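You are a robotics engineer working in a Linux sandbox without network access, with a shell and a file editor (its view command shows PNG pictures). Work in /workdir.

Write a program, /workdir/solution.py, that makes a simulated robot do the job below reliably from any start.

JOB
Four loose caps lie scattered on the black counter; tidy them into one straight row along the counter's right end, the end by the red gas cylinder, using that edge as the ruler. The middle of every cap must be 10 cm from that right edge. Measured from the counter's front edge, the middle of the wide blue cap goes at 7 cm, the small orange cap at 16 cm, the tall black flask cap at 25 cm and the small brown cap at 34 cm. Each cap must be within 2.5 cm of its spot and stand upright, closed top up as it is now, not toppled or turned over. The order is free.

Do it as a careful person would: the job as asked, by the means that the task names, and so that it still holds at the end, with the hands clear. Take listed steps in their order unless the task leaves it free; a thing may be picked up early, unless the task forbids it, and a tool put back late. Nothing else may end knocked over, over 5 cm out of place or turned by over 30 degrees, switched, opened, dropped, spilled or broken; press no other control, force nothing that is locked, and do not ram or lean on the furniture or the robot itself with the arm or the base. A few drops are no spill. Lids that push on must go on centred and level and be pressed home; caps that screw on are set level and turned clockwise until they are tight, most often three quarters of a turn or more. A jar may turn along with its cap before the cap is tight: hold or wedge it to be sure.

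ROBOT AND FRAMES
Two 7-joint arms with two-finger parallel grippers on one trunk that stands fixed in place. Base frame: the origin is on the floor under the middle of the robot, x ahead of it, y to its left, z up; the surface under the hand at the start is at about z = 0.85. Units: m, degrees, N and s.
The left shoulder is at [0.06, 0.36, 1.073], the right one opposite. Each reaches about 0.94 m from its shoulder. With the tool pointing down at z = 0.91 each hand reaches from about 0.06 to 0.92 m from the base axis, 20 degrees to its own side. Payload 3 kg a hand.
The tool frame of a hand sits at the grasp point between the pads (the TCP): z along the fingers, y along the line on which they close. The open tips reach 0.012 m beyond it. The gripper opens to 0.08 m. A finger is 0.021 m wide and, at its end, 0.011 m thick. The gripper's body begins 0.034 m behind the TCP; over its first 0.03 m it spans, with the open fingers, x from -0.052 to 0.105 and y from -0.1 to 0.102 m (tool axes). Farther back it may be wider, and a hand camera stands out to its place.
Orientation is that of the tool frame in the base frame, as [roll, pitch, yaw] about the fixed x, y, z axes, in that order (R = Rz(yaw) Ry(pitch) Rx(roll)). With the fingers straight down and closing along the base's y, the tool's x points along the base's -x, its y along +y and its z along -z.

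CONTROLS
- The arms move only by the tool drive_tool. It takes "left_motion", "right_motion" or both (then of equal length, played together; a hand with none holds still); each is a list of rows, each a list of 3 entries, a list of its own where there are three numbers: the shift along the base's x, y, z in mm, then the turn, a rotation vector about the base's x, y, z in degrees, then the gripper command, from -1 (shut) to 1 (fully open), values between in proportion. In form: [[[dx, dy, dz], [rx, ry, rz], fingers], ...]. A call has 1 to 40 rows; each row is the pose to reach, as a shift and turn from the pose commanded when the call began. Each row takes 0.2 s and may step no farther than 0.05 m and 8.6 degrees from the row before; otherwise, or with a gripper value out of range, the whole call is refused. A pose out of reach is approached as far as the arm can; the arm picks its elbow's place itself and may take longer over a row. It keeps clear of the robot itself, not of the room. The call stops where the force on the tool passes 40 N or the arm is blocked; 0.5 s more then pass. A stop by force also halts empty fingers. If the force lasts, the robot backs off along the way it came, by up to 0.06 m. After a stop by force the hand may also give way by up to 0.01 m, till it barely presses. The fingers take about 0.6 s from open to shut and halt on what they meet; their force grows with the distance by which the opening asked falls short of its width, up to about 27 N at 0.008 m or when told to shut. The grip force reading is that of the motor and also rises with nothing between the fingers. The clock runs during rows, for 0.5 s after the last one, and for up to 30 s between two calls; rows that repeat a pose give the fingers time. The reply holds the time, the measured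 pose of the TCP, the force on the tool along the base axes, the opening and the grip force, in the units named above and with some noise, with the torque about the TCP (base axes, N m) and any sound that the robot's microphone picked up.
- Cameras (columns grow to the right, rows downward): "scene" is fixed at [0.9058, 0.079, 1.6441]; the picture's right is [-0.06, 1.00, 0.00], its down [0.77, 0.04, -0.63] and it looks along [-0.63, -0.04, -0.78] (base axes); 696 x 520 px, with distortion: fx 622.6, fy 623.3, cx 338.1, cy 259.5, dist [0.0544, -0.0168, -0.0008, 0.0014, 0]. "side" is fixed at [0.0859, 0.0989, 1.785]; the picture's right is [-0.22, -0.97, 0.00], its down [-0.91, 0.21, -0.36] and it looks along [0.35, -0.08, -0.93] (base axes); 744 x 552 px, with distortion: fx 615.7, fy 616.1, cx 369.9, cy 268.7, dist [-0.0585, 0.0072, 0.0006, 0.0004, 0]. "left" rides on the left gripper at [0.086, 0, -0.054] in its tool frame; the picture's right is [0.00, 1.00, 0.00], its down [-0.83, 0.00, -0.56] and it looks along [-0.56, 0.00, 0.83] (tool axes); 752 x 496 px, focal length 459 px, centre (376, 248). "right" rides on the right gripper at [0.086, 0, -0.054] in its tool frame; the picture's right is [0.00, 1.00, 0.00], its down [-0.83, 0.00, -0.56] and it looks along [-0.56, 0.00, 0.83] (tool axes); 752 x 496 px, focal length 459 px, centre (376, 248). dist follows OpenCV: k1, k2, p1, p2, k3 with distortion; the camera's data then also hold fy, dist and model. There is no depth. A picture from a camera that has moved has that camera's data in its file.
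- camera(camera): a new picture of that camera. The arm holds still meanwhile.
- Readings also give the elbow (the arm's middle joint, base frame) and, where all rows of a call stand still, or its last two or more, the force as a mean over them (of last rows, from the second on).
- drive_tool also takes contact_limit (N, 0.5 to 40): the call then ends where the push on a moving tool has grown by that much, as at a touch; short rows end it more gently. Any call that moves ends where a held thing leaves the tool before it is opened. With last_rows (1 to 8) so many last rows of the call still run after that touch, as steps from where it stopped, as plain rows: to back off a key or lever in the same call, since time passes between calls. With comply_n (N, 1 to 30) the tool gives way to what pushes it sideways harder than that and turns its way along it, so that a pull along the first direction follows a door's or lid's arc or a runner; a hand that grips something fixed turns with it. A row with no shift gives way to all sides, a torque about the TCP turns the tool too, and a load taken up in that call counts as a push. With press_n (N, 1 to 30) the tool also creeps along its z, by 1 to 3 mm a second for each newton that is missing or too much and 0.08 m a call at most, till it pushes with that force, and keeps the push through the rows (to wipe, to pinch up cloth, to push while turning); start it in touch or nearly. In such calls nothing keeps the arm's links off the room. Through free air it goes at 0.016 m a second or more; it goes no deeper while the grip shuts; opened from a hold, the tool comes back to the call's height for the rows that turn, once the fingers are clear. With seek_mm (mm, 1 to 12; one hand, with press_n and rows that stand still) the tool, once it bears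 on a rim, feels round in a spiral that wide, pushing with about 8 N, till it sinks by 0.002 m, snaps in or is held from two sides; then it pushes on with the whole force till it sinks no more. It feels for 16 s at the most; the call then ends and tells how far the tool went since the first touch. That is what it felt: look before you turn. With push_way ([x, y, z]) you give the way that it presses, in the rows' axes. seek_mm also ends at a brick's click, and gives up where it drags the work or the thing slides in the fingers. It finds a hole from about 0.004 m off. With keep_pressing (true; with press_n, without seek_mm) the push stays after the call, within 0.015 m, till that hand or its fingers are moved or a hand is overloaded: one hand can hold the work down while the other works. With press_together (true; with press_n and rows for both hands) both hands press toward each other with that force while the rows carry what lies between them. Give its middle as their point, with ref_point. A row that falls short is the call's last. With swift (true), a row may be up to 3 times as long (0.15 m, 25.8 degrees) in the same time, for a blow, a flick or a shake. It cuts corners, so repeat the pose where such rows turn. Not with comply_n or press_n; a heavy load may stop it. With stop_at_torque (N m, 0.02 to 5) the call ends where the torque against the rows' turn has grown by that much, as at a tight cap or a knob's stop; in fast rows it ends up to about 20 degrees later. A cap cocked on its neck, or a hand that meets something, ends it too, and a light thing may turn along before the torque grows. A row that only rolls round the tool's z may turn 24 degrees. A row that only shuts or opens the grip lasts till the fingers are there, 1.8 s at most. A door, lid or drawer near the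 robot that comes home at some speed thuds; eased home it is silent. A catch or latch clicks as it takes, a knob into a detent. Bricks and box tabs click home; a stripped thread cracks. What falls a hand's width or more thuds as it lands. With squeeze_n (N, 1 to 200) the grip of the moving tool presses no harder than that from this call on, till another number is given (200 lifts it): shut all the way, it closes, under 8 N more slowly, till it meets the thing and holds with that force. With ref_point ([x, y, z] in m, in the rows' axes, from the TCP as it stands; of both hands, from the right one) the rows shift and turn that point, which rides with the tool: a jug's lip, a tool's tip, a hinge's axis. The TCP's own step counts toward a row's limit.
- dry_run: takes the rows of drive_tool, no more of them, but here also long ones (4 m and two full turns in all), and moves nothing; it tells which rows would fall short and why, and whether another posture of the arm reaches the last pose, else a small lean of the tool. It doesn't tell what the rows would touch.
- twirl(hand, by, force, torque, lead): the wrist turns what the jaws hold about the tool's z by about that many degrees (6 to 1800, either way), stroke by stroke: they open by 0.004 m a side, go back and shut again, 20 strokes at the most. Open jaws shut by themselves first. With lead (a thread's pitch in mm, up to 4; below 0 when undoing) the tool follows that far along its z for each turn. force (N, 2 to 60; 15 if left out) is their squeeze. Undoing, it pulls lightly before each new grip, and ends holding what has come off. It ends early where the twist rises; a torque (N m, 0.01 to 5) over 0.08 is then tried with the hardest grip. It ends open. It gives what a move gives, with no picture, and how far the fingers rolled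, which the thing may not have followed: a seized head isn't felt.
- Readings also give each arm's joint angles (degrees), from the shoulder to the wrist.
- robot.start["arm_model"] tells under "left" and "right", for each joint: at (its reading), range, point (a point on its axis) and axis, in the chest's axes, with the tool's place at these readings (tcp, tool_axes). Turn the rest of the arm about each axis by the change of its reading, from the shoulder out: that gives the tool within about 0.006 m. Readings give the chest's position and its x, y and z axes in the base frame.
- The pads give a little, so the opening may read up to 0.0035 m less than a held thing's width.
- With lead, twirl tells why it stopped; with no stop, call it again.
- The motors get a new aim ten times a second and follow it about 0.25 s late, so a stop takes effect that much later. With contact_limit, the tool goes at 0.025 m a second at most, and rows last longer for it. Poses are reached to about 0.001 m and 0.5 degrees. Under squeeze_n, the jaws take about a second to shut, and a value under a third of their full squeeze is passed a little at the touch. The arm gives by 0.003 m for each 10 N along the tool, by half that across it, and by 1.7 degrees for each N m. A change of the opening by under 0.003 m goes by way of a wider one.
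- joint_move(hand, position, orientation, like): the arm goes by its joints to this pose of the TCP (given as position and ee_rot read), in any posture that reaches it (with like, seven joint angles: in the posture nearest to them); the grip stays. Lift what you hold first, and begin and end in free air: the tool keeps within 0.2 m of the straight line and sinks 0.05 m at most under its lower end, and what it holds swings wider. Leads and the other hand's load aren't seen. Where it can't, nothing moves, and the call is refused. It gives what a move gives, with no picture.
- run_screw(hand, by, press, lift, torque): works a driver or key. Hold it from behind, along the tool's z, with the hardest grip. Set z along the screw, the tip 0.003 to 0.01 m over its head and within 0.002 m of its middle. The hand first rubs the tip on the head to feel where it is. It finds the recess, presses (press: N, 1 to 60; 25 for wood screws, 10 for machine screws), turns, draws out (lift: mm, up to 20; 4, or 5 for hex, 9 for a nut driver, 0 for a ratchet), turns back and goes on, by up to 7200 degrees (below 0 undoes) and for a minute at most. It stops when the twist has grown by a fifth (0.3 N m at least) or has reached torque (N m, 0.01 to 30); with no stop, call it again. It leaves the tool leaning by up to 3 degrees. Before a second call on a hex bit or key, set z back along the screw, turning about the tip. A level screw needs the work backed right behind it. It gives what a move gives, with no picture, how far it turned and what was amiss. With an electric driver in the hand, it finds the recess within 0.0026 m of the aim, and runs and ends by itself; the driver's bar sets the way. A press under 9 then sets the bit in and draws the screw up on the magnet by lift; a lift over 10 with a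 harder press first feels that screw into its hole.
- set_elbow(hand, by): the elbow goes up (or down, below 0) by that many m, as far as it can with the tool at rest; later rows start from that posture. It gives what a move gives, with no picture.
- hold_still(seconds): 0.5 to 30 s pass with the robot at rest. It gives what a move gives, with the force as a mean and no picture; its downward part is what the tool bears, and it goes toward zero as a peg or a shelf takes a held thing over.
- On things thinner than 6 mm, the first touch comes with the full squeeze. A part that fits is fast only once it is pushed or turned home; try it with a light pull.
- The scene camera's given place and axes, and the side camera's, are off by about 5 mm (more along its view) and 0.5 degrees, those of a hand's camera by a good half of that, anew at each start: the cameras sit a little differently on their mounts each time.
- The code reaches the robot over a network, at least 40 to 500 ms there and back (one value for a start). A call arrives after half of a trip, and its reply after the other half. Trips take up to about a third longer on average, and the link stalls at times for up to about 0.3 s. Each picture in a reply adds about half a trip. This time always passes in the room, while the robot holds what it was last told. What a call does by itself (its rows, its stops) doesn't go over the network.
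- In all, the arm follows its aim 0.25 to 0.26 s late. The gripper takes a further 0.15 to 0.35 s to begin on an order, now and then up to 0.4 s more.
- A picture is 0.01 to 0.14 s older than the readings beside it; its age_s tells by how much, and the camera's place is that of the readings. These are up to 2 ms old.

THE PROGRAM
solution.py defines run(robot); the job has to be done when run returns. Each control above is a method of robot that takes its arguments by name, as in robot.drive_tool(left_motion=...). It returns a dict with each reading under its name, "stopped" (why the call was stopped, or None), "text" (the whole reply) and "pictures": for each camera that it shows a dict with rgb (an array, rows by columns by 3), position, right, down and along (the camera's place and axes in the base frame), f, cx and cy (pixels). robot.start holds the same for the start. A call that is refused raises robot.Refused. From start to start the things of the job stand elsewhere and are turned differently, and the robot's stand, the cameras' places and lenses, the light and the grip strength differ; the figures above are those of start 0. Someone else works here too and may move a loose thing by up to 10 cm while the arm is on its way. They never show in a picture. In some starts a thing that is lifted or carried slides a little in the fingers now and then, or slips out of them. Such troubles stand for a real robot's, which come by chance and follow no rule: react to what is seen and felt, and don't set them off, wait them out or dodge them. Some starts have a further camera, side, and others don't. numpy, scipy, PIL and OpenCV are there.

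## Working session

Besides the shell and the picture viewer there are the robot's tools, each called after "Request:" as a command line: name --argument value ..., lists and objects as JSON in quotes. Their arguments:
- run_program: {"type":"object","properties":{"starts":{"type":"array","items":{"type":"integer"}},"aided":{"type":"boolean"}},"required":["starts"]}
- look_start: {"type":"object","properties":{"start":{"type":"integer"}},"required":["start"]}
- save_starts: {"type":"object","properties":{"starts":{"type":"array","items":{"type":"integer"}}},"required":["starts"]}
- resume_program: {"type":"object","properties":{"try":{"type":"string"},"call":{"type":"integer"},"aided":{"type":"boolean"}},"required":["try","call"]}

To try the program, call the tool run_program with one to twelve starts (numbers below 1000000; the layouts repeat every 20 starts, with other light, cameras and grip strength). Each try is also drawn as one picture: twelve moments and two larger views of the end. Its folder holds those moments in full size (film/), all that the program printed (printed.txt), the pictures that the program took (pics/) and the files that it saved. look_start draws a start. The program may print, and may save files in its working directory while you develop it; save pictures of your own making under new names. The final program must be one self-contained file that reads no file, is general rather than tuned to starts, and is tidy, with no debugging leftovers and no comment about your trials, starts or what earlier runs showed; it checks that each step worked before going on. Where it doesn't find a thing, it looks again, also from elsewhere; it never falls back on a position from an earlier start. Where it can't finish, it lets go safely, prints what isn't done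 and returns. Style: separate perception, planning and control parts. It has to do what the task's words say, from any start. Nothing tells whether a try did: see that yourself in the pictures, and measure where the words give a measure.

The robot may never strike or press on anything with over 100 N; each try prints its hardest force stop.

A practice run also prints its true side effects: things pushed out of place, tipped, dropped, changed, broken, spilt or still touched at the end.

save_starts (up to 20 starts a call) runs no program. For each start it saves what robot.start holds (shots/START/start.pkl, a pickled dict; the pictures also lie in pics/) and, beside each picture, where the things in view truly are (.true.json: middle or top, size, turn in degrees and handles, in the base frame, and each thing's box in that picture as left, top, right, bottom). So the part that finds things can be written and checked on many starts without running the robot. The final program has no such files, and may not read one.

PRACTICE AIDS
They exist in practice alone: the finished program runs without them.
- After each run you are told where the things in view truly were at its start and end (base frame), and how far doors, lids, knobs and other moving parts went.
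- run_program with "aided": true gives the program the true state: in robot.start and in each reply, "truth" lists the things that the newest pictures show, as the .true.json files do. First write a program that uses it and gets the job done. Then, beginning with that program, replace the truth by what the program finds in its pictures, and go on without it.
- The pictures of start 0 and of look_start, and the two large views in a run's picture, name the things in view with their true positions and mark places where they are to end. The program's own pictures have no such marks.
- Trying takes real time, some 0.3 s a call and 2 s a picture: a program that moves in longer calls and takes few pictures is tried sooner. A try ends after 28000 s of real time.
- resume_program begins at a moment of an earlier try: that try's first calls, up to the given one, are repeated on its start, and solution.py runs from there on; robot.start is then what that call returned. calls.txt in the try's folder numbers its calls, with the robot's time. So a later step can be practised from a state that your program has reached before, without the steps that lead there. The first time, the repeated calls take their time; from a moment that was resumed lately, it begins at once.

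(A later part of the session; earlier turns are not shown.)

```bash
    """The places on the counter where the picture best fits the silhouette."""
    grid = counter.to_base(mesh(np.arange(0, 0.6, 0.003), np.arange(0, 0.75, 0.003)))
    in_view = view.sees(at_height(grid, COUNTER_Z + profile[-1][0] / 2))
    if not in_view.any():
        return []
    places, normals, rings = grid[in_view], circle(28), np.array(profile)
    above = view.position[2] - COUNTER_Z
    extent = ((places - view.position[:2]) @ normals.T)[..., None] + rings[:, 1]
    outermost = rings[np.argmax(extent / (above - rings[:, 0]), -1)]
    points = at_height(places[:, None] + outermost[..., 1:] * normals, COUNTER_Z + outermost[..., 0])
    px = view.project(points)
    along = view.project(points + 1e-3 * at_height(quarter_turn(normals), 0.0)) - px
    score = np.zeros(in_view.shape, np.float32)
    score[in_view] = view.edge_support(px, quarter_turn(along), 1.0 if above > 0.3 else 1.8)[0].mean(1)
    peaks = (score == cv2.dilate(score, np.ones((7, 7)))) & (score > 0.25)
    return grid[peaks][np.argsort(-score[peaks])[:count]]


def model_edges(view, cap, xy):
    """The silhouette and, where the top meets the side sharply, the near part of that rim."""
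    px, normals = outline(view, cap.profile, xy)
    if cap is BLACK:
        return px, normals
    rim, rim_normals = outline(view, [np.mean(cap.profile[-2:], 0)], xy, 72)
    inner = np.einsum("ijk,jk->ij", px[None] - rim[:, None], normals).min(1) > 3
    return np.vstack([px, rim[inner]]), np.vstack([normals, rim_normals[inner]])


def fit_cap(view, cap, xy):
    """Slide the cap's model onto the picture's edges; None if too little of it is in view."""
    for reach in (0.004, 0.0015):
        px, normals = model_edges(view, cap, xy)
        middle = at_height(xy, COUNTER_Z + 0.7 * cap.height)
        px_per_m = (view.project(middle + 1e-3 * np.eye(3)[:2]) - view.project(middle)) * 1e3
        span = int(reach * np.linalg.norm(px_per_m, axis=1).sum()) + 4
        probes = px[:, None] + np.arange(-4 * span, 4 * span + 1)[:, None] / 4 * normals[:, None]
        step, along = 0.5 * normals[:, None], quarter_turn(normals)[:, None]
        change = sum(sample(view.rgb, probes + slide * along + step) - sample(view.rgb, probes + slide * along - step)
                     for slide in (-1.5, 0, 1.5))
        if cap is not BLACK:  # colour edges tell a cap from its shadow better than brightness
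            change -= 0.7 * change.mean(-1, keepdims=True)
        strength = np.linalg.norm(change, axis=-1) * sample(view.valid, probes)
        strength = (strength / (strength.max(1, keepdims=True) + 6)) ** 2
        shifts = mesh(*[np.linspace(-reach, reach, 33)] * 2).reshape(-1, 2)
        index = np.rint(4 * (shifts @ px_per_m @ normals.T + span)).astype(int)
        xy = xy + shifts[np.argmax(strength[np.arange(len(px)), index].sum(1))]
    support, seen = view.edge_support(*outline(view, cap.profile, xy))
    return Sighting(view, xy, support.sum() / seen.sum()) if seen.mean() > 0.75 else None


def cap_by_colour(sighting, profile, grey):
    """The cap that has the colour found within this outline, if any."""
    view = sighting.view
    rim, _ = outline(view, profile, sighting.xy, 24)
    px = rim.mean(0) + (rim - rim.mean(0)) * np.array([0.3, 0.55, 0.72, 0.87])[:, None, None]
    red, green, blue = (sample(view.rgb, px)[sample(view.valid, px) > 0.5] / grey).T
    warmth = np.log((red + 0.1) / (blue + 0.1))
    if np.median(warmth) < -0.4:
        return BLUE
    if np.percentile(warmth, 85) > 0.7 and np.percentile(green - blue, 75) > 0.7:
        return ORANGE
    if np.percentile(warmth, 85) > 0.26:
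        return BROWN
    return BLACK if abs(np.median(warmth)) < 0.2 else None


def sight_caps(view, counter):
    """Everything in one picture that has the shape and colour of a cap, by cap."""
    grey = view.counter_grey(counter)
    sightings = {cap: [] for cap in CAPS}
    for shape in (BLUE, BLACK, BROWN):
        for xy in likely_places(view, shape.profile, counter):
            sighting = fit_cap(view, shape, xy)
            if sighting and sighting.match > 0.5:
                cap = cap_by_colour(sighting, shape.profile, grey)
                if cap and cap.profile == shape.profile:
                    sightings[cap].append(sighting)
    return sightings


def agreeing(sightings, expected=None):
    """The best supported group of one cap's sightings; empty if none is convincing.

    A faint sighting counts only if another view, or the expected place, agrees with it.
    """
    best, best_evidence = [], 0.26
    for seed in sightings:
        near = sorted((s for s in sightings if distance(s.xy, seed.xy) < 0.015), key=lambda s: s.match)
        group = list({id(s.view): s for s in near}.values())
        evidence = sum(s.match - 0.42 for s in group)
        if expected is not None and distance(seed.xy, expected) < 0.008:
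            evidence += 0.15
        if evidence > best_evidence:
            best, best_evidence = group, evidence
    return best


def merged_place(group):
    weights = [s.match ** 4 / (s.view.position[2] - COUNTER_Z) ** 2 for s in group]
    return np.average([s.xy for s in group], 0, weights)


def calibrate_mount(groups):
    """The camera's offset on its mount that makes the views agree about where the caps are."""
    groups = {cap: group for cap, group in groups.items() if len(group) > 1}
    marks = [(k, s.view, COUNTER_Z + 0.7 * cap.height, s) for k, (cap, group) in enumerate(groups.items())
             for s in group]
    pixels = [view.project(at_height(s.xy, z)) for _, view, z, s in marks]

    def residuals(x):
        mount, places = x[:6], x[6:].reshape(-1, 2)
        errors = [mount[:3] / 0.003, mount[3:] / np.radians(0.3)]
        for (k, view, z, _), px in zip(marks, pixels):
            view.set_mount(mount)
            errors.append((view.project(at_height(places[k], z)) - px) / 0.5)
        return np.concatenate(errors)

    start = np.concatenate([np.zeros(6)] + [merged_place(group) for group in groups.values()])
    return least_squares(residuals, start, loss="soft_l1", x_scale=1e-3).x[:6]


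# ======================================================================================
# Planning
# ======================================================================================

TILTS = (0, -12, -25, 16, 32)
LEAST_CLEARANCE = 0.003
EASY_CLEARANCE = 0.025
CARRY_MARGIN = 0.012


@dataclass
class Obstacle:
    """An upright block or cylinder that stands on the counter."""
    frame: Frame
    top: float
    half_size: tuple = (0, 0)
    radius: float = 0.0

    def gap(self, xy):
        beyond = np.maximum(np.abs(self.frame.to_local(xy)) - self.half_size, 0)
        return np.hypot(beyond[..., 0], beyond[..., 1]) - self.radius


@dataclass
class Move:
    """One cap taken from the first pose to the last, by way of the others and raised by lift."""
    cap: Cap
    poses: np.ndarray
    lift: float
    cost: float


@dataclass
class Scene:
    counter: Frame
    fixtures: list
    places: dict = field(default_factory=dict)

    def goal(self, cap):
        return self.counter.to_base([cap.from_front, FROM_RIGHT])

    def misplaced(self, tolerance=ACCEPTED_ERROR):
        return [cap for cap in CAPS
                if cap not in self.places or distance(self.places[cap], self.goal(cap)) > tolerance]

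    def with_cap_at(self, cap, xy):
        return Scene(self.counter, self.fixtures, {**self.places, cap: xy})

    def obstacles_for(self, cap):
        return self.fixtures + [Obstacle(Frame(xy, 0), COUNTER_Z + other.height, radius=other.radius)
                                for other, xy in self.places.items() if other is not cap]


def stove_obstacles(stove):
    def part(local, height, **shape):
        return Obstacle(Frame(stove.to_base(local), stove.yaw), COUNTER_Z + height, **shape)

    parts = [part(STOVE_SIZE / 2, STOVE_HEIGHT + 0.002, half_size=STOVE_SIZE / 2 + 0.003)]
    for across in STOVE_BURNERS:
        parts.append(part([0.173, across], 0.125, radius=0.1))
        parts.append(part([-0.012, across + 0.012], 0.08, half_size=(0.014, 0.024)))
    return parts


def hose_obstacles(points):
    return [Obstacle(Frame(np.array([x, y]), 0), z + 0.003, radius=0.015) for x, y, z in points]


def opening_for(cap):
    return min(MAX_OPENING, 2 * cap.radius + 0.018)


def grip_z(cap, tilt):
    """The TCP's height at which the cap is held and the finger tips stay off the counter."""
    tip_depth = np.dot(direction(abs(tilt)), [0.012, 0.0105])
    return COUNTER_Z + max(cap.grip_height, tip_depth + 0.003)


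def carry_lift(cap):
    """Low enough for a cap that slips out to land as it stood, and clear of the finger tips."""
    return max(0.025, cap.height - cap.grip_height + 0.018)


@functools.cache
def hand_points(opening):
    """Points on the outside of the fingers, the gripper, its camera and the wrist (tool frame)."""
    def rectangle(x0, x1, y0, y1, z):
        grid = mesh(*(np.linspace(a, b, int(np.ceil(abs(b - a) / 0.011)) + 1) for a, b in ((x0, x1), (y0, y1))))
        return at_height(np.vstack([grid[0], grid[-1], grid[1:-1, 0], grid[1:-1, -1]]), z)

    parts = [rectangle(-0.022, 0.022, -0.102, 0.102, -0.034), rectangle(-0.032, 0.032, -0.104, 0.104, -0.085),
             rectangle(-0.053, -0.03, -0.021, 0.021, -0.044), rectangle(-0.053, -0.03, -0.021, 0.021, -0.085),
             rectangle(0.08, 0.095, -0.015, 0.015, -0.047), rectangle(0.069, 0.106, -0.015, 0.015, -0.064),
             rectangle(0.03, 0.07, -0.005, 0.005, -0.075),
             at_height(0.09 * circle(20), -0.11), at_height(0.145 * circle(24), -0.2)]
    for side, (thickness, z) in itertools.product((-1, 1), ((0.012, 0.012), (0.015, -0.008), (0.028, -0.028))):
        parts.append(rectangle(-0.011, 0.011, side * opening / 2, side * (opening / 2 + thickness), z))
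    return np.vstack(parts)


def hand_at(poses, opening):
    return poses[:, None, :3] + hand_points(opening) @ attitude(poses).transpose(0, 2, 1)


def nearby(obstacles, xy, reach):
    return [obstacle for obstacle in obstacles if obstacle.gap(xy).min() < reach]


def clearance(points, obstacles):
    """For each set of points (n, m, 3), its least distance from the obstacles."""
    least = np.full(len(points), np.inf)
    for obstacle in obstacles:
        aside = np.maximum(obstacle.gap(points[..., :2]), 0)
        least = np.minimum(least, np.hypot(aside, np.maximum(points[..., 2] - obstacle.top, 0)).min(1))
    return least


def room_around(cap, xy, obstacles):
    return np.min([obstacle.gap(xy) for obstacle in obstacles], 0) - cap.radius


def tightness(gap):
    return (np.maximum(EASY_CLEARANCE - gap, 0) / 0.01) ** 2


def bearing(xy):
    return np.degrees(np.arctan2(xy[1] - SHOULDER[1], xy[0] - SHOULDER[0]))


def overreach(poses):
    """How much too far from the shoulder these poses would put the wrist."""
    wrist = poses[..., :3] - WRIST_LENGTH * attitude(poses)[..., 2]
    return distance(wrist, SHOULDER) - WRIST_REACH


def within_reach(target):
    """The pose, drawn toward the shoulder at the same height till the arm reaches it."""
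    target = target.copy()
    while overreach(target) > 0:
        target[:2] -= 0.005 * direction(bearing(target))
    target[3] = np.clip(target[3], *(bearing(target) + np.array(WRIST_TURN)))
    return target


def interpolate(poses, step, turn):
    """Evenly spread poses along the corners given, at most step m and turn degrees apart."""
    path = [poses[0]]
    for a, b in zip(poses, poses[1:]):
        count = int(max(distance(a[:3], b[:3]) / step, distance(a[3:], b[3:]) / turn)) + 1
        path.extend(np.linspace(a, b, count + 1)[1:])
    return np.array(path)


def grips_at(cap, xy, tilt, obstacles):
    """The poses in which the open hand fits round a cap at xy, and a cost for each."""
    low, high = bearing(xy) + np.array(WRIST_TURN)
    poses = np.array([pose(xy, grip_z(cap, tilt), yaw, tilt) for yaw in np.arange(np.ceil(low / 10) * 10, high, 10)])
    gap = clearance(hand_at(poses, opening_for(cap)), nearby(obstacles, xy, 0.27 if tilt else 0.15))
    usable = (gap > LEAST_CLEARANCE) & (overreach(poses) < 0)
    cost = tightness(gap) + abs(tilt) / 50 + np.abs(poses[:, 3] - bearing(xy)) / 600
    return poses[usable], cost[usable]


def grip_pairs(cap, start, end, obstacles, count):
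    """The best clearly different pairs of poses to take the cap and set it down level."""
    pairs = []
    for tilt in TILTS:
        takes, take_cost = grips_at(cap, start, tilt, obstacles)
        puts, put_cost = grips_at(cap, end, tilt, obstacles)
        cost = take_cost[:, None] + put_cost + np.abs(takes[:, None, 3] - puts[:, 3]) / 150
        while np.isfinite(cost).any():
            i, j = np.unravel_index(np.argmin(cost), cost.shape)
            pairs.append((cost[i, j], takes[i], puts[j]))
            cost[np.ix_(np.abs(takes[:, 3] - takes[i, 3]) < 45, np.abs(puts[:, 3] - puts[j, 3]) < 45)] = np.inf
    return sorted(pairs, key=lambda pair: pair[0])[:count]


def routes(scene, cap, start, end, obstacles, count=5):
    """Short ways (cost, bend) for the cap that keep it over bare counter."""
    bends = scene.counter.to_base(mesh(np.arange(0.06, 0.42, 0.025), np.arange(0.06, 0.55, 0.025))).reshape(-1, 2)
    bends = np.vstack([(start + end) / 2, bends])
    share = np.linspace(0, 1, 16)[:, None, None]
    tracks = np.concatenate([start + share * (bends - start), bends + share * (end - bends)])
    room = room_around(cap, tracks, obstacles)
    passes_over = (room < np.minimum(0.004, min(room[0, 0], room[-1, 0]) - 0.001)).any(0)
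    cost = 6 * (distance(bends, start) + distance(bends, end)) + tightness(room).mean(0) + 8 * passes_over
    chosen = []
    for index in np.argsort(cost):
        if all(distance(bends[index], bend) > 0.045 for _, bend in chosen):
            chosen.append((cost[index], bends[index]))
            if len(chosen) == count:
                break
    return chosen


def lift_needed(cap, poses, obstacles):
    """How high the cap must be raised for it and the hand to pass everything on this way."""
    path = interpolate(poses, 0.012, 7)
    rim = at_height(path[:, None, :2] + cap.radius * circle(16), COUNTER_Z)
    points = np.concatenate([hand_at(path, 2 * cap.radius), rim], 1)
    obstacles = nearby(obstacles, path[:, :2], 0.27 if poses[0, 4] else 0.15)
    margin = CARRY_MARGIN
    for end in (0, -1):  # the margin may be no wider than the room at either end
        room = clearance(points[[end]], obstacles)[0]
        margin = np.minimum(margin, 0.7 * room + 0.2 * distance(path[:, :2], path[end, :2]))
    lift = carry_lift(cap)
    for obstacle in obstacles:
        close = np.maximum(obstacle.gap(points[..., :2]), 0) < margin[:, None]
        if close.any():
            lift = max(lift, obstacle.top + CARRY_MARGIN - points[close, 2].min())
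    return lift


def moves_to(scene, cap, end, count=3):
    """Ways to bring the cap to end, best first; none if it or that place is hemmed in."""
    start, obstacles = scene.places[cap], scene.obstacles_for(cap)
    if room_around(cap, end, obstacles) < 0.006:
        return []
    ways = routes(scene, cap, start, end, obstacles)
    moves = []
    for grip_cost, take, put in grip_pairs(cap, start, end, obstacles, count):
        best = Move(cap, None, 0, np.inf)
        for way_cost, bend in ways:
            if grip_cost + way_cost >= best.cost:
                break
            share = distance(start, bend) / (distance(start, bend) + distance(bend, end) + 1e-9)
            poses = np.array([take, np.r_[bend, (take + share * (put - take))[2:]], put])
            lift = lift_needed(cap, poses, obstacles)
            cost = grip_cost + way_cost + 150 * (lift - carry_lift(cap))
            if cost < best.cost:
                best = Move(cap, poses, lift, cost)
        moves.append(best)
    return sorted(moves, key=lambda move: move.cost)


def spare_places(scene, cap, count=3):
    """Roomy places, off the row and near the cap, at which to set it aside."""
    places = scene.counter.to_base(mesh(np.arange(0.06, 0.4, 0.02), np.arange(0.06, 0.55, 0.02))).reshape(-1, 2)
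    row = [Obstacle(Frame(scene.goal(other), 0), 0, radius=other.radius) for other in CAPS if other is not cap]
    room = room_around(cap, places, scene.obstacles_for(cap) + row)
    away = distance(places, scene.places[cap])
    merit = np.where((room > 0.012) & (away > 0.04), np.minimum(room, 0.06) - 0.08 * away, -np.inf)
    chosen = []
    while len(chosen) < count and np.isfinite(merit).any():
        chosen.append(places[np.argmax(merit)])
        merit[distance(places, chosen[-1]) < 0.08] = -np.inf
    return chosen


def ranked_orders(scene):
    """(cost of finishing the row, cap to begin with) for each misplaced cap, best first."""
    stuck_cost = 30  # for each cap that no straight sequence of moves gets home

    def after(done):
        return functools.reduce(lambda state, cap: state.with_cap_at(cap, scene.goal(cap)), done, scene)

    @functools.cache
    def ranking(done):
        state = after(done)
        options = []
        for cap in state.misplaced():
            moves = moves_to(state, cap, scene.goal(cap))
            if moves:
                rest = ranking(done | {cap})
                left = len(state.misplaced()) - 1
                options.append((moves[0].cost + (rest[0][0] if rest else stuck_cost * left), cap))
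        return sorted(options, key=lambda option: option[0])

    return ranking(frozenset()) or [(stuck_cost * len(scene.misplaced()), None)]


def next_steps(scene):
    """Steps (cap, place) to take now, best first. A cap goes aside only if that clearly helps."""
    steps = [(cost, cap, scene.goal(cap)) for cost, cap in ranked_orders(scene) if cap]
    if not steps or steps[0][0] > 4 * len(scene.misplaced()) + 5:
        for cap in CAPS:
            for place in spare_places(scene, cap):
                moves = moves_to(scene, cap, place)
                if moves:
                    rest = ranked_orders(scene.with_cap_at(cap, place))[0][0]
                    steps.append((3 + moves[0].cost + rest, cap, place))
    return [(cap, place) for _, cap, place in sorted(steps, key=lambda step: step[0])]


def viewpoints(area):
    """Hand poses that show the area behind and left of this corner from different sides."""
    stands = ((0.13, 0.25, 0.37, 0, 15), (0.22, 0.17, 0.35, 90, 10), (0.27, 0.22, 0.35, 180, 10),
              (0.07, 0.05, 0.37, 0, 18), (0.08, 0.42, 0.32, 30, 12), (0.26, 0.12, 0.30, 0, 22),
              (0.12, 0.40, 0.30, 100, 10), (0.10, 0.10, 0.28, -60, 15))
    return [within_reach(pose(area.to_base([back, left]), COUNTER_Z + up, area.yaw + yaw, tilt))
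            for back, left, up, yaw, tilt in stands]


# ======================================================================================
# Control
# ======================================================================================

class Arm:
    """The right arm. It keeps the commanded pose, since rows are given relative to that."""

    def __init__(self, robot):
        self.robot = robot
        self.reading = robot.start
        self.opening = MAX_OPENING
        self.pose = np.zeros(5)
        self._adopt_measured_pose()

    @property
    def position(self):
        return np.array(self.reading["right_position"])

    @property
    def width(self):
        return self.reading["right_grip_width"]

    def park_left_arm(self):
        shift = (LEFT_HAND_REST - self.reading["left_position"]) * 1000
        shares = self._eased(np.linalg.norm(shift) / 45)
        rows = [[(share * shift).tolist(), [0, 0, 0], 1] for share in shares]
        self.reading = self.robot.drive_tool(left_motion=rows)
        if distance(self.reading["left_position"], LEFT_HAND_REST) > 0.08:
            raise Failure("the left arm didn't get out of the way")

    def can_follow(self, poses):
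        path = interpolate([self.pose, *poses], 0.3, 60)[1:]
        return "fall short" not in self.robot.dry_run(right_motion=self._rows(path))["text"]

    def move(self, target, speed=0.2):
        """Go straight to the pose, starting and ending softly. False if stopped or short of it."""
        steps = max(distance(target[:3], self.pose[:3]) / (0.2 * speed), distance(target[3:], self.pose[3:]) / 7.5)
        path = self.pose + self._eased(steps)[:, None] * (target - self.pose)
        path = np.vstack([path, target])
        for part in np.array_split(path, np.ceil(len(path) / 22)):
            if not self._drive(part):
                return False
        if distance(self.position, target[:3]) > 0.01:
            self._adopt_measured_pose()
            return False
        return True

    def move_to_height(self, z, speed=0.1):
        return self.move(np.r_[self.pose[:2], z, self.pose[3:]], speed)

    def lower_to(self, z, force, slow_for=0.01):
        """Sink to z, slowest at the end, unless something is touched. True if nothing was."""
        top, slow_from = self.pose[2], min(self.pose[2], z + slow_for)
        heights = np.r_[np.linspace(top, slow_from, int((top - slow_from) / 0.005) + 2)[1:],
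                        np.linspace(slow_from, z, int((slow_from - z) / 0.0015) + 2)[1:]]
        path = np.array([np.r_[self.pose[:2], height, self.pose[3:]] for height in heights])
        return all(self._drive(part, contact_limit=force) for part in np.array_split(path, np.ceil(len(path) / 40)))

    def settle_at(self, target):
        """Take out what is left of the sideways error after a move."""
        self.wait()
        error = target[:2] - self.position[:2]
        if 0.0008 < np.linalg.norm(error) < 0.006:
            self._drive([np.r_[self.pose[:2] + error, self.pose[2:]]] * 2)

    def set_opening(self, opening):
        self.opening = opening
        self._drive([self.pose])

    def wait(self, seconds=0.5):
        self.reading = self.robot.hold_still(seconds=seconds)

    def picture(self):
        self.wait()
        return self.robot.camera(camera="right")["pictures"]["right"]

    @staticmethod
    def _eased(steps):
        count = int(steps * 1.35) + 2
        share = np.arange(1, count + 1) / count
        return share - 0.35 * np.sin(2 * np.pi * share) / (2 * np.pi)

    def _rows(self, path):
        fingers = 2 * self.opening / MAX_OPENING - 1
        path = np.asarray(path)
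        turns = Rotation.from_matrix(attitude(path) @ self._commanded_attitude.T).as_rotvec(degrees=True)
        shifts = (path[:, :3] - self.pose[:3]) * 1000
        return [[shift.tolist(), turn.tolist(), fingers] for shift, turn in zip(shifts, turns)]

    def _drive(self, path, **options):
        self.reading = self.robot.drive_tool(right_motion=self._rows(path), **options)
        if self.reading["stopped"]:
            self._adopt_measured_pose()
            return False
        self.pose = np.array(path[-1])
        self._commanded_attitude = attitude(self.pose)
        return True

    def _adopt_measured_pose(self):
        tool = Rotation.from_euler("xyz", self.reading["right_ee_rot"], degrees=True).as_matrix()
        yaw, tilt, _ = Rotation.from_matrix(tool * [-1, 1, -1]).as_euler("ZYX", degrees=True)
        middle = bearing(self.position) + np.mean(WRIST_TURN)
        self.pose = pose(self.position, self.position[2], middle + (yaw - middle + 180) % 360 - 180, tilt)
        self._commanded_attitude = tool


class Job:
    MAX_ROUNDS = 24

    def __init__(self, robot):
        self.arm = Arm(robot)
        self.mount = np.zeros(6)
        self.scene = None
        self.holding = None

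    def do(self):
        self.arm.park_left_arm()
        self.survey()
        for _ in range(self.MAX_ROUNDS):
            if not self.scene.misplaced():
                return
            self.transfer(*self.choose_step())
            self.locate_caps()
        raise Failure("too many attempts")

    # --- looking ---

    def travel(self, target):
        """Go to a pose above the things, rising clear of them first."""
        arm = self.arm
        if arm.pose[2] < TRAVEL_Z - 0.002 and not arm.move_to_height(TRAVEL_Z):
            return False
        arm.opening = MAX_OPENING
        return arm.move(target)

    def look_from(self, target):
        self.travel(target)
        return View(self.arm.picture(), self.mount)

    def survey(self):
        """Find the counter, calibrate the camera on the caps, then map what is in the way."""
        in_front = Frame(np.array([0.3, -0.2]), 0.0)
        views, counter, stove = [], None, None
        for target in viewpoints(in_front):
            views.append(self.look_from(target))
            if len(views) >= 5:
                counter = find_counter(views)
                stove = counter and find_stove(views, counter)
                if stove:
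                    break
        else:
            raise Failure("the counter's corner or the stove wasn't found")
        seen = [sight_caps(view, counter) for view in views]
        groups = {cap: agreeing([s for sightings in seen for s in sightings[cap]]) for cap in CAPS}
        self.mount = calibrate_mount(groups)
        for view in views:
            view.set_mount(self.mount)
        counter = find_counter(views) or counter
        stove = find_stove(views, counter) or stove
        self.scene = Scene(counter, stove_obstacles(stove),
                           {cap: merged_place(group) for cap, group in groups.items() if group})
        self.locate_caps()
        self.scene.fixtures += hose_obstacles(find_hose(views, counter, stove, self.scene.places))

    def locate_caps(self):
        """Look from one side after another till all four caps are seen standing."""
        expected, self.scene.places = self.scene.places, {}
        sightings = {cap: [] for cap in CAPS}
        for target in viewpoints(self.scene.counter):
            for cap, found in sight_caps(self.look_from(target), self.scene.counter).items():
                sightings[cap] += found
                group = agreeing(sightings[cap], expected.get(cap))
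                if group:
                    self.scene.places[cap] = merged_place(group)
            if len(self.scene.places) == len(CAPS):
                return
        raise Failure("not every cap was seen standing on the counter")

    def look_closely(self, cap, yaw):
        """Measure the cap from just above. False if it or another one isn't where it was."""
        places = self.scene.places
        view = self.look_from(within_reach(pose(places[cap], TRAVEL_Z, yaw)))
        seen = {other: agreeing(found, places[other])
                for other, found in sight_caps(view, self.scene.counter).items()}
        seen = {other: merged_place(group) for other, group in seen.items() if group}
        unmoved = cap in seen and all(distance(xy, places[other]) < 0.008 for other, xy in seen.items())
        if cap in seen:
            places[cap] = seen[cap]
        return unmoved

    # --- moving a cap ---

    def choose_step(self):
        for cap, place in next_steps(self.scene):
            move = self.reachable_move(cap, place)
            if move:
                return move, place
        raise Failure("the hand can't get at the remaining caps")

    def reachable_move(self, cap, place):
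        for move in moves_to(self.scene, cap, place, count=6):
            above = np.r_[move.poses[0, :2], TRAVEL_Z, move.poses[0, 3:]]
            if self.arm.can_follow([above, *move.poses]):
                return move
        return None

    def transfer(self, move, place):
        """One attempt to bring a cap to its place; it ends with the hand empty."""
        cap = move.cap
        if not self.look_closely(cap, move.poses[0, 3]):
            print(f"the {cap.name} cap or its neighbours aren't where they were; looking again")
            return
        move.poses[0, :2] = self.scene.places[cap]
        if not self.take(cap, move.poses[0]):
            print(f"the {cap.name} cap wasn't gripped")
        elif not self.carry(move):
            print(f"the {cap.name} cap didn't get to its place")
        else:
            self.scene.places[cap] = place
        self.let_go()

    def take(self, cap, grip):
        arm = self.arm
        tallest = COUNTER_Z + max(other.height for other in CAPS)
        arm.opening = opening_for(cap)
        if not (arm.move(np.r_[grip[:2], TRAVEL_Z, grip[3:]], 0.1) and arm.move_to_height(tallest + 0.035)):
            return False
        arm.settle_at(grip)
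        if not arm.lower_to(grip[2], force=6, slow_for=0.005) and arm.pose[2] > grip[2] + 0.004:
            return False
        self.holding = cap, opening_for(cap), grip[2]
        arm.set_opening(0)
        return self.still_holding()

    def still_holding(self):
        cap, _, _ = self.holding
        return -0.005 < self.arm.width - 2 * cap.radius < 0.003

    def carry(self, move):
        up = np.array([0, 0, move.lift, 0, 0])
        return all(self.arm.move(target + up, 0.08) and self.still_holding() for target in move.poses)

    def let_go(self):
        """Set down gently whatever is held, open, and rise straight up."""
        arm = self.arm
        if self.holding:
            _, opening, z = self.holding
            for _ in range(2):  # a touch well above the counter is tried once more
                if arm.width < 0.02 or arm.pose[2] < z + 0.002 or arm.lower_to(z - 0.0015, force=4, slow_for=0.014):
                    break
            arm.set_opening(opening)
            self.holding = None
        if arm.pose[2] < TRAVEL_Z:
            arm.move_to_height(TRAVEL_Z)

    def report(self):
        for cap in self.scene.misplaced(ALLOWED_ERROR) if self.scene else CAPS:
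            print(f"not done: the {cap.name} cap isn't known to stand at its place")


def run(robot):
    job = Job(robot)
    try:
        job.do()
        print("done: all four caps stand in the row")
    except (Failure, robot.Refused) as problem:
        print(f"stopped: {problem}")
        job.let_go()
        job.report()
EOF
cat > dev/wrap.py <<'EOF'


# ---- development logging ----
import time as _time
_run = run
class _Proxy:
    def __init__(s, robot):
        s._r = robot; s.start = robot.start; s.Refused = robot.Refused; s.f = open('trace.txt', 'w'); s.job = None
    def log(s, *a): print(*a, file=s.f, flush=True)
    def __getattr__(s, name):
        def call(**k):
            r = getattr(s._r, name)(**k)
            if 'right_position' in r:
                m = k.get('right_motion')
                s.log(name, len(m) if m else '', {a: b for a, b in k.items() if 'motion' not in a}, r['time_s'], r['right_position'], r['right_ee_rot'], 'w', r['right_grip_width'], 'F', r['right_force'], 'j', r['right_joint angles'], (r['stopped'] or '')[:90])
            else: s.log(name, r['text'][:200])
            if name == 'camera' and 'truth' in r:
                s.log('  truth', [(t['centre'], t['size'][2], t['tilt']) for t in r['truth'] if t['name'] in ('lid', 'flask cup')])
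            return r
        return call
def run(robot):
    p = _Proxy(robot); np.set_printoptions(precision=4, suppress=True, linewidth=250)
    def hook(cls, name, show):
        f = getattr(cls, '_orig_' + name, None) or getattr(cls, name); setattr(cls, '_orig_' + name, f)
        def g(self, *a, **k):
            t = _time.process_time(); r = f(self, *a, **k); p.log('#', name, '%.1fs' % (_time.process_time() - t), show(self, a, r)); return r
        setattr(cls, name, g)
    pl = lambda j: {c.name: xy for c, xy in j.scene.places.items()}
    hook(Job, 'survey', lambda j, a, r: (j.mount * 1e3, j.scene.counter, j.scene.fixtures[0].frame, len(j.scene.fixtures)))
    hook(Job, 'locate_caps', lambda j, a, r: pl(j))
    hook(Job, 'look_closely', lambda j, a, r: (a[0].name, r, j.scene.places.get(a[0])))
    hook(Job, 'choose_step', lambda j, a, r: (r[0].cap.name, r[0].poses.round(3).tolist(), r[0].lift, r[0].cost) if r else r)
    hook(Arm, 'move', lambda j, a, r: (r, a[0], 'err mm', ((j.position - a[0][:3]) * 1e3).round(1)))
    hook(Arm, 'settle_at', lambda j, a, r: ((j.position - a[0][:3])[:2] * 1e3).round(1))
    if 'PREPARE' in globals(): PREPARE(p)
    _run(p)
EOF
cat > dev/tplan.py <<'EOF'
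import sys,time; sys.path.insert(0,'dev')
from main import *
import main
np.set_printoptions(precision=3,suppress=True,linewidth=200)
def scene(o=(.3,-.2)):
    c=Frame(np.array(o),0.); st=Frame(c.to_base([.187,.28]),-2.)
    return Scene(c,stove_obstacles(st)+hose_obstacles([(*c.to_base([.46,v]),.89) for v in np.arange(0,.28,.02)]),{BROWN:c.to_base([.2,.19]),BLUE:c.to_base([.09,.21]),BLACK:c.to_base([.07,.33]),ORANGE:c.to_base([.08,.44])})
def play(s,verbose=True):
    n=0;out=[]
    while s.misplaced() and n<9:
        t=time.time(); st=next_steps(s)
        if not st: return None
        cap,pl=st[0]; m=moves_to(s,cap,pl,6)[0]; n+=1
        g=clearance(hand_at(m.poses[[0,-1]],opening_for(cap)),s.obstacles_for(cap))
        out.append((cap.name,m.lift,g.min(),m.poses[0,4]))
        if verbose: print(cap.name,s.counter.to_local(m.poses[:,:2]).tolist().__repr__()[:0],s.counter.to_local(m.poses[:,:2]).ravel(),m.poses[:,3],m.poses[0,4],'lift %.3f cost %.1f'%(m.lift,m.cost),g,'%.1fs'%(time.time()-t))
        s=s.with_cap_at(cap,pl)
    return out if not s.misplaced() else None
if __name__=='__main__':
    for o in((.25,-.15),(.35,-.25)): play(scene(o)); print()
EOF
python3 dev/tplan.py
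```

```text
blue  [0.09  0.21  0.08  0.155 0.07  0.1  ] [60. 60. 60.] 0.0 lift 0.026 cost 0.7 [0.032 0.093] 7.8s
brown  [0.2   0.19  0.27  0.145 0.34  0.1  ] [50. 45. 40.] 0.0 lift 0.025 cost 1.1 [0.029 0.024] 3.7s
black  [0.07  0.33  0.135 0.235 0.25  0.1  ] [40. 40. 40.] 0.0 lift 0.037 cost 1.8 [0.033 0.042] 1.0s
orange  [0.08 0.44 0.12 0.27 0.16 0.1 ] [220. 195. 170.] 16.0 lift 0.025 cost 4.1 [0.021 0.019] 0.5s

blue  [0.09  0.21  0.08  0.155 0.07  0.1  ] [60. 60. 60.] 0.0 lift 0.026 cost 0.8 [0.032 0.093] 8.3s
brown  [0.2   0.19  0.27  0.145 0.34  0.1  ] [50. 45. 40.] 0.0 lift 0.025 cost 1.1 [0.029 0.024] 4.0s
black  [0.07  0.33  0.135 0.235 0.25  0.1  ] [30. 30. 30.] 0.0 lift 0.037 cost 1.8 [0.049 0.05 ] 1.7s
orange  [0.08 0.44 0.12 0.27 0.16 0.1 ] [220. 195. 170.] 16.0 lift 0.025 cost 4.1 [0.021 0.019] 0.5s
```

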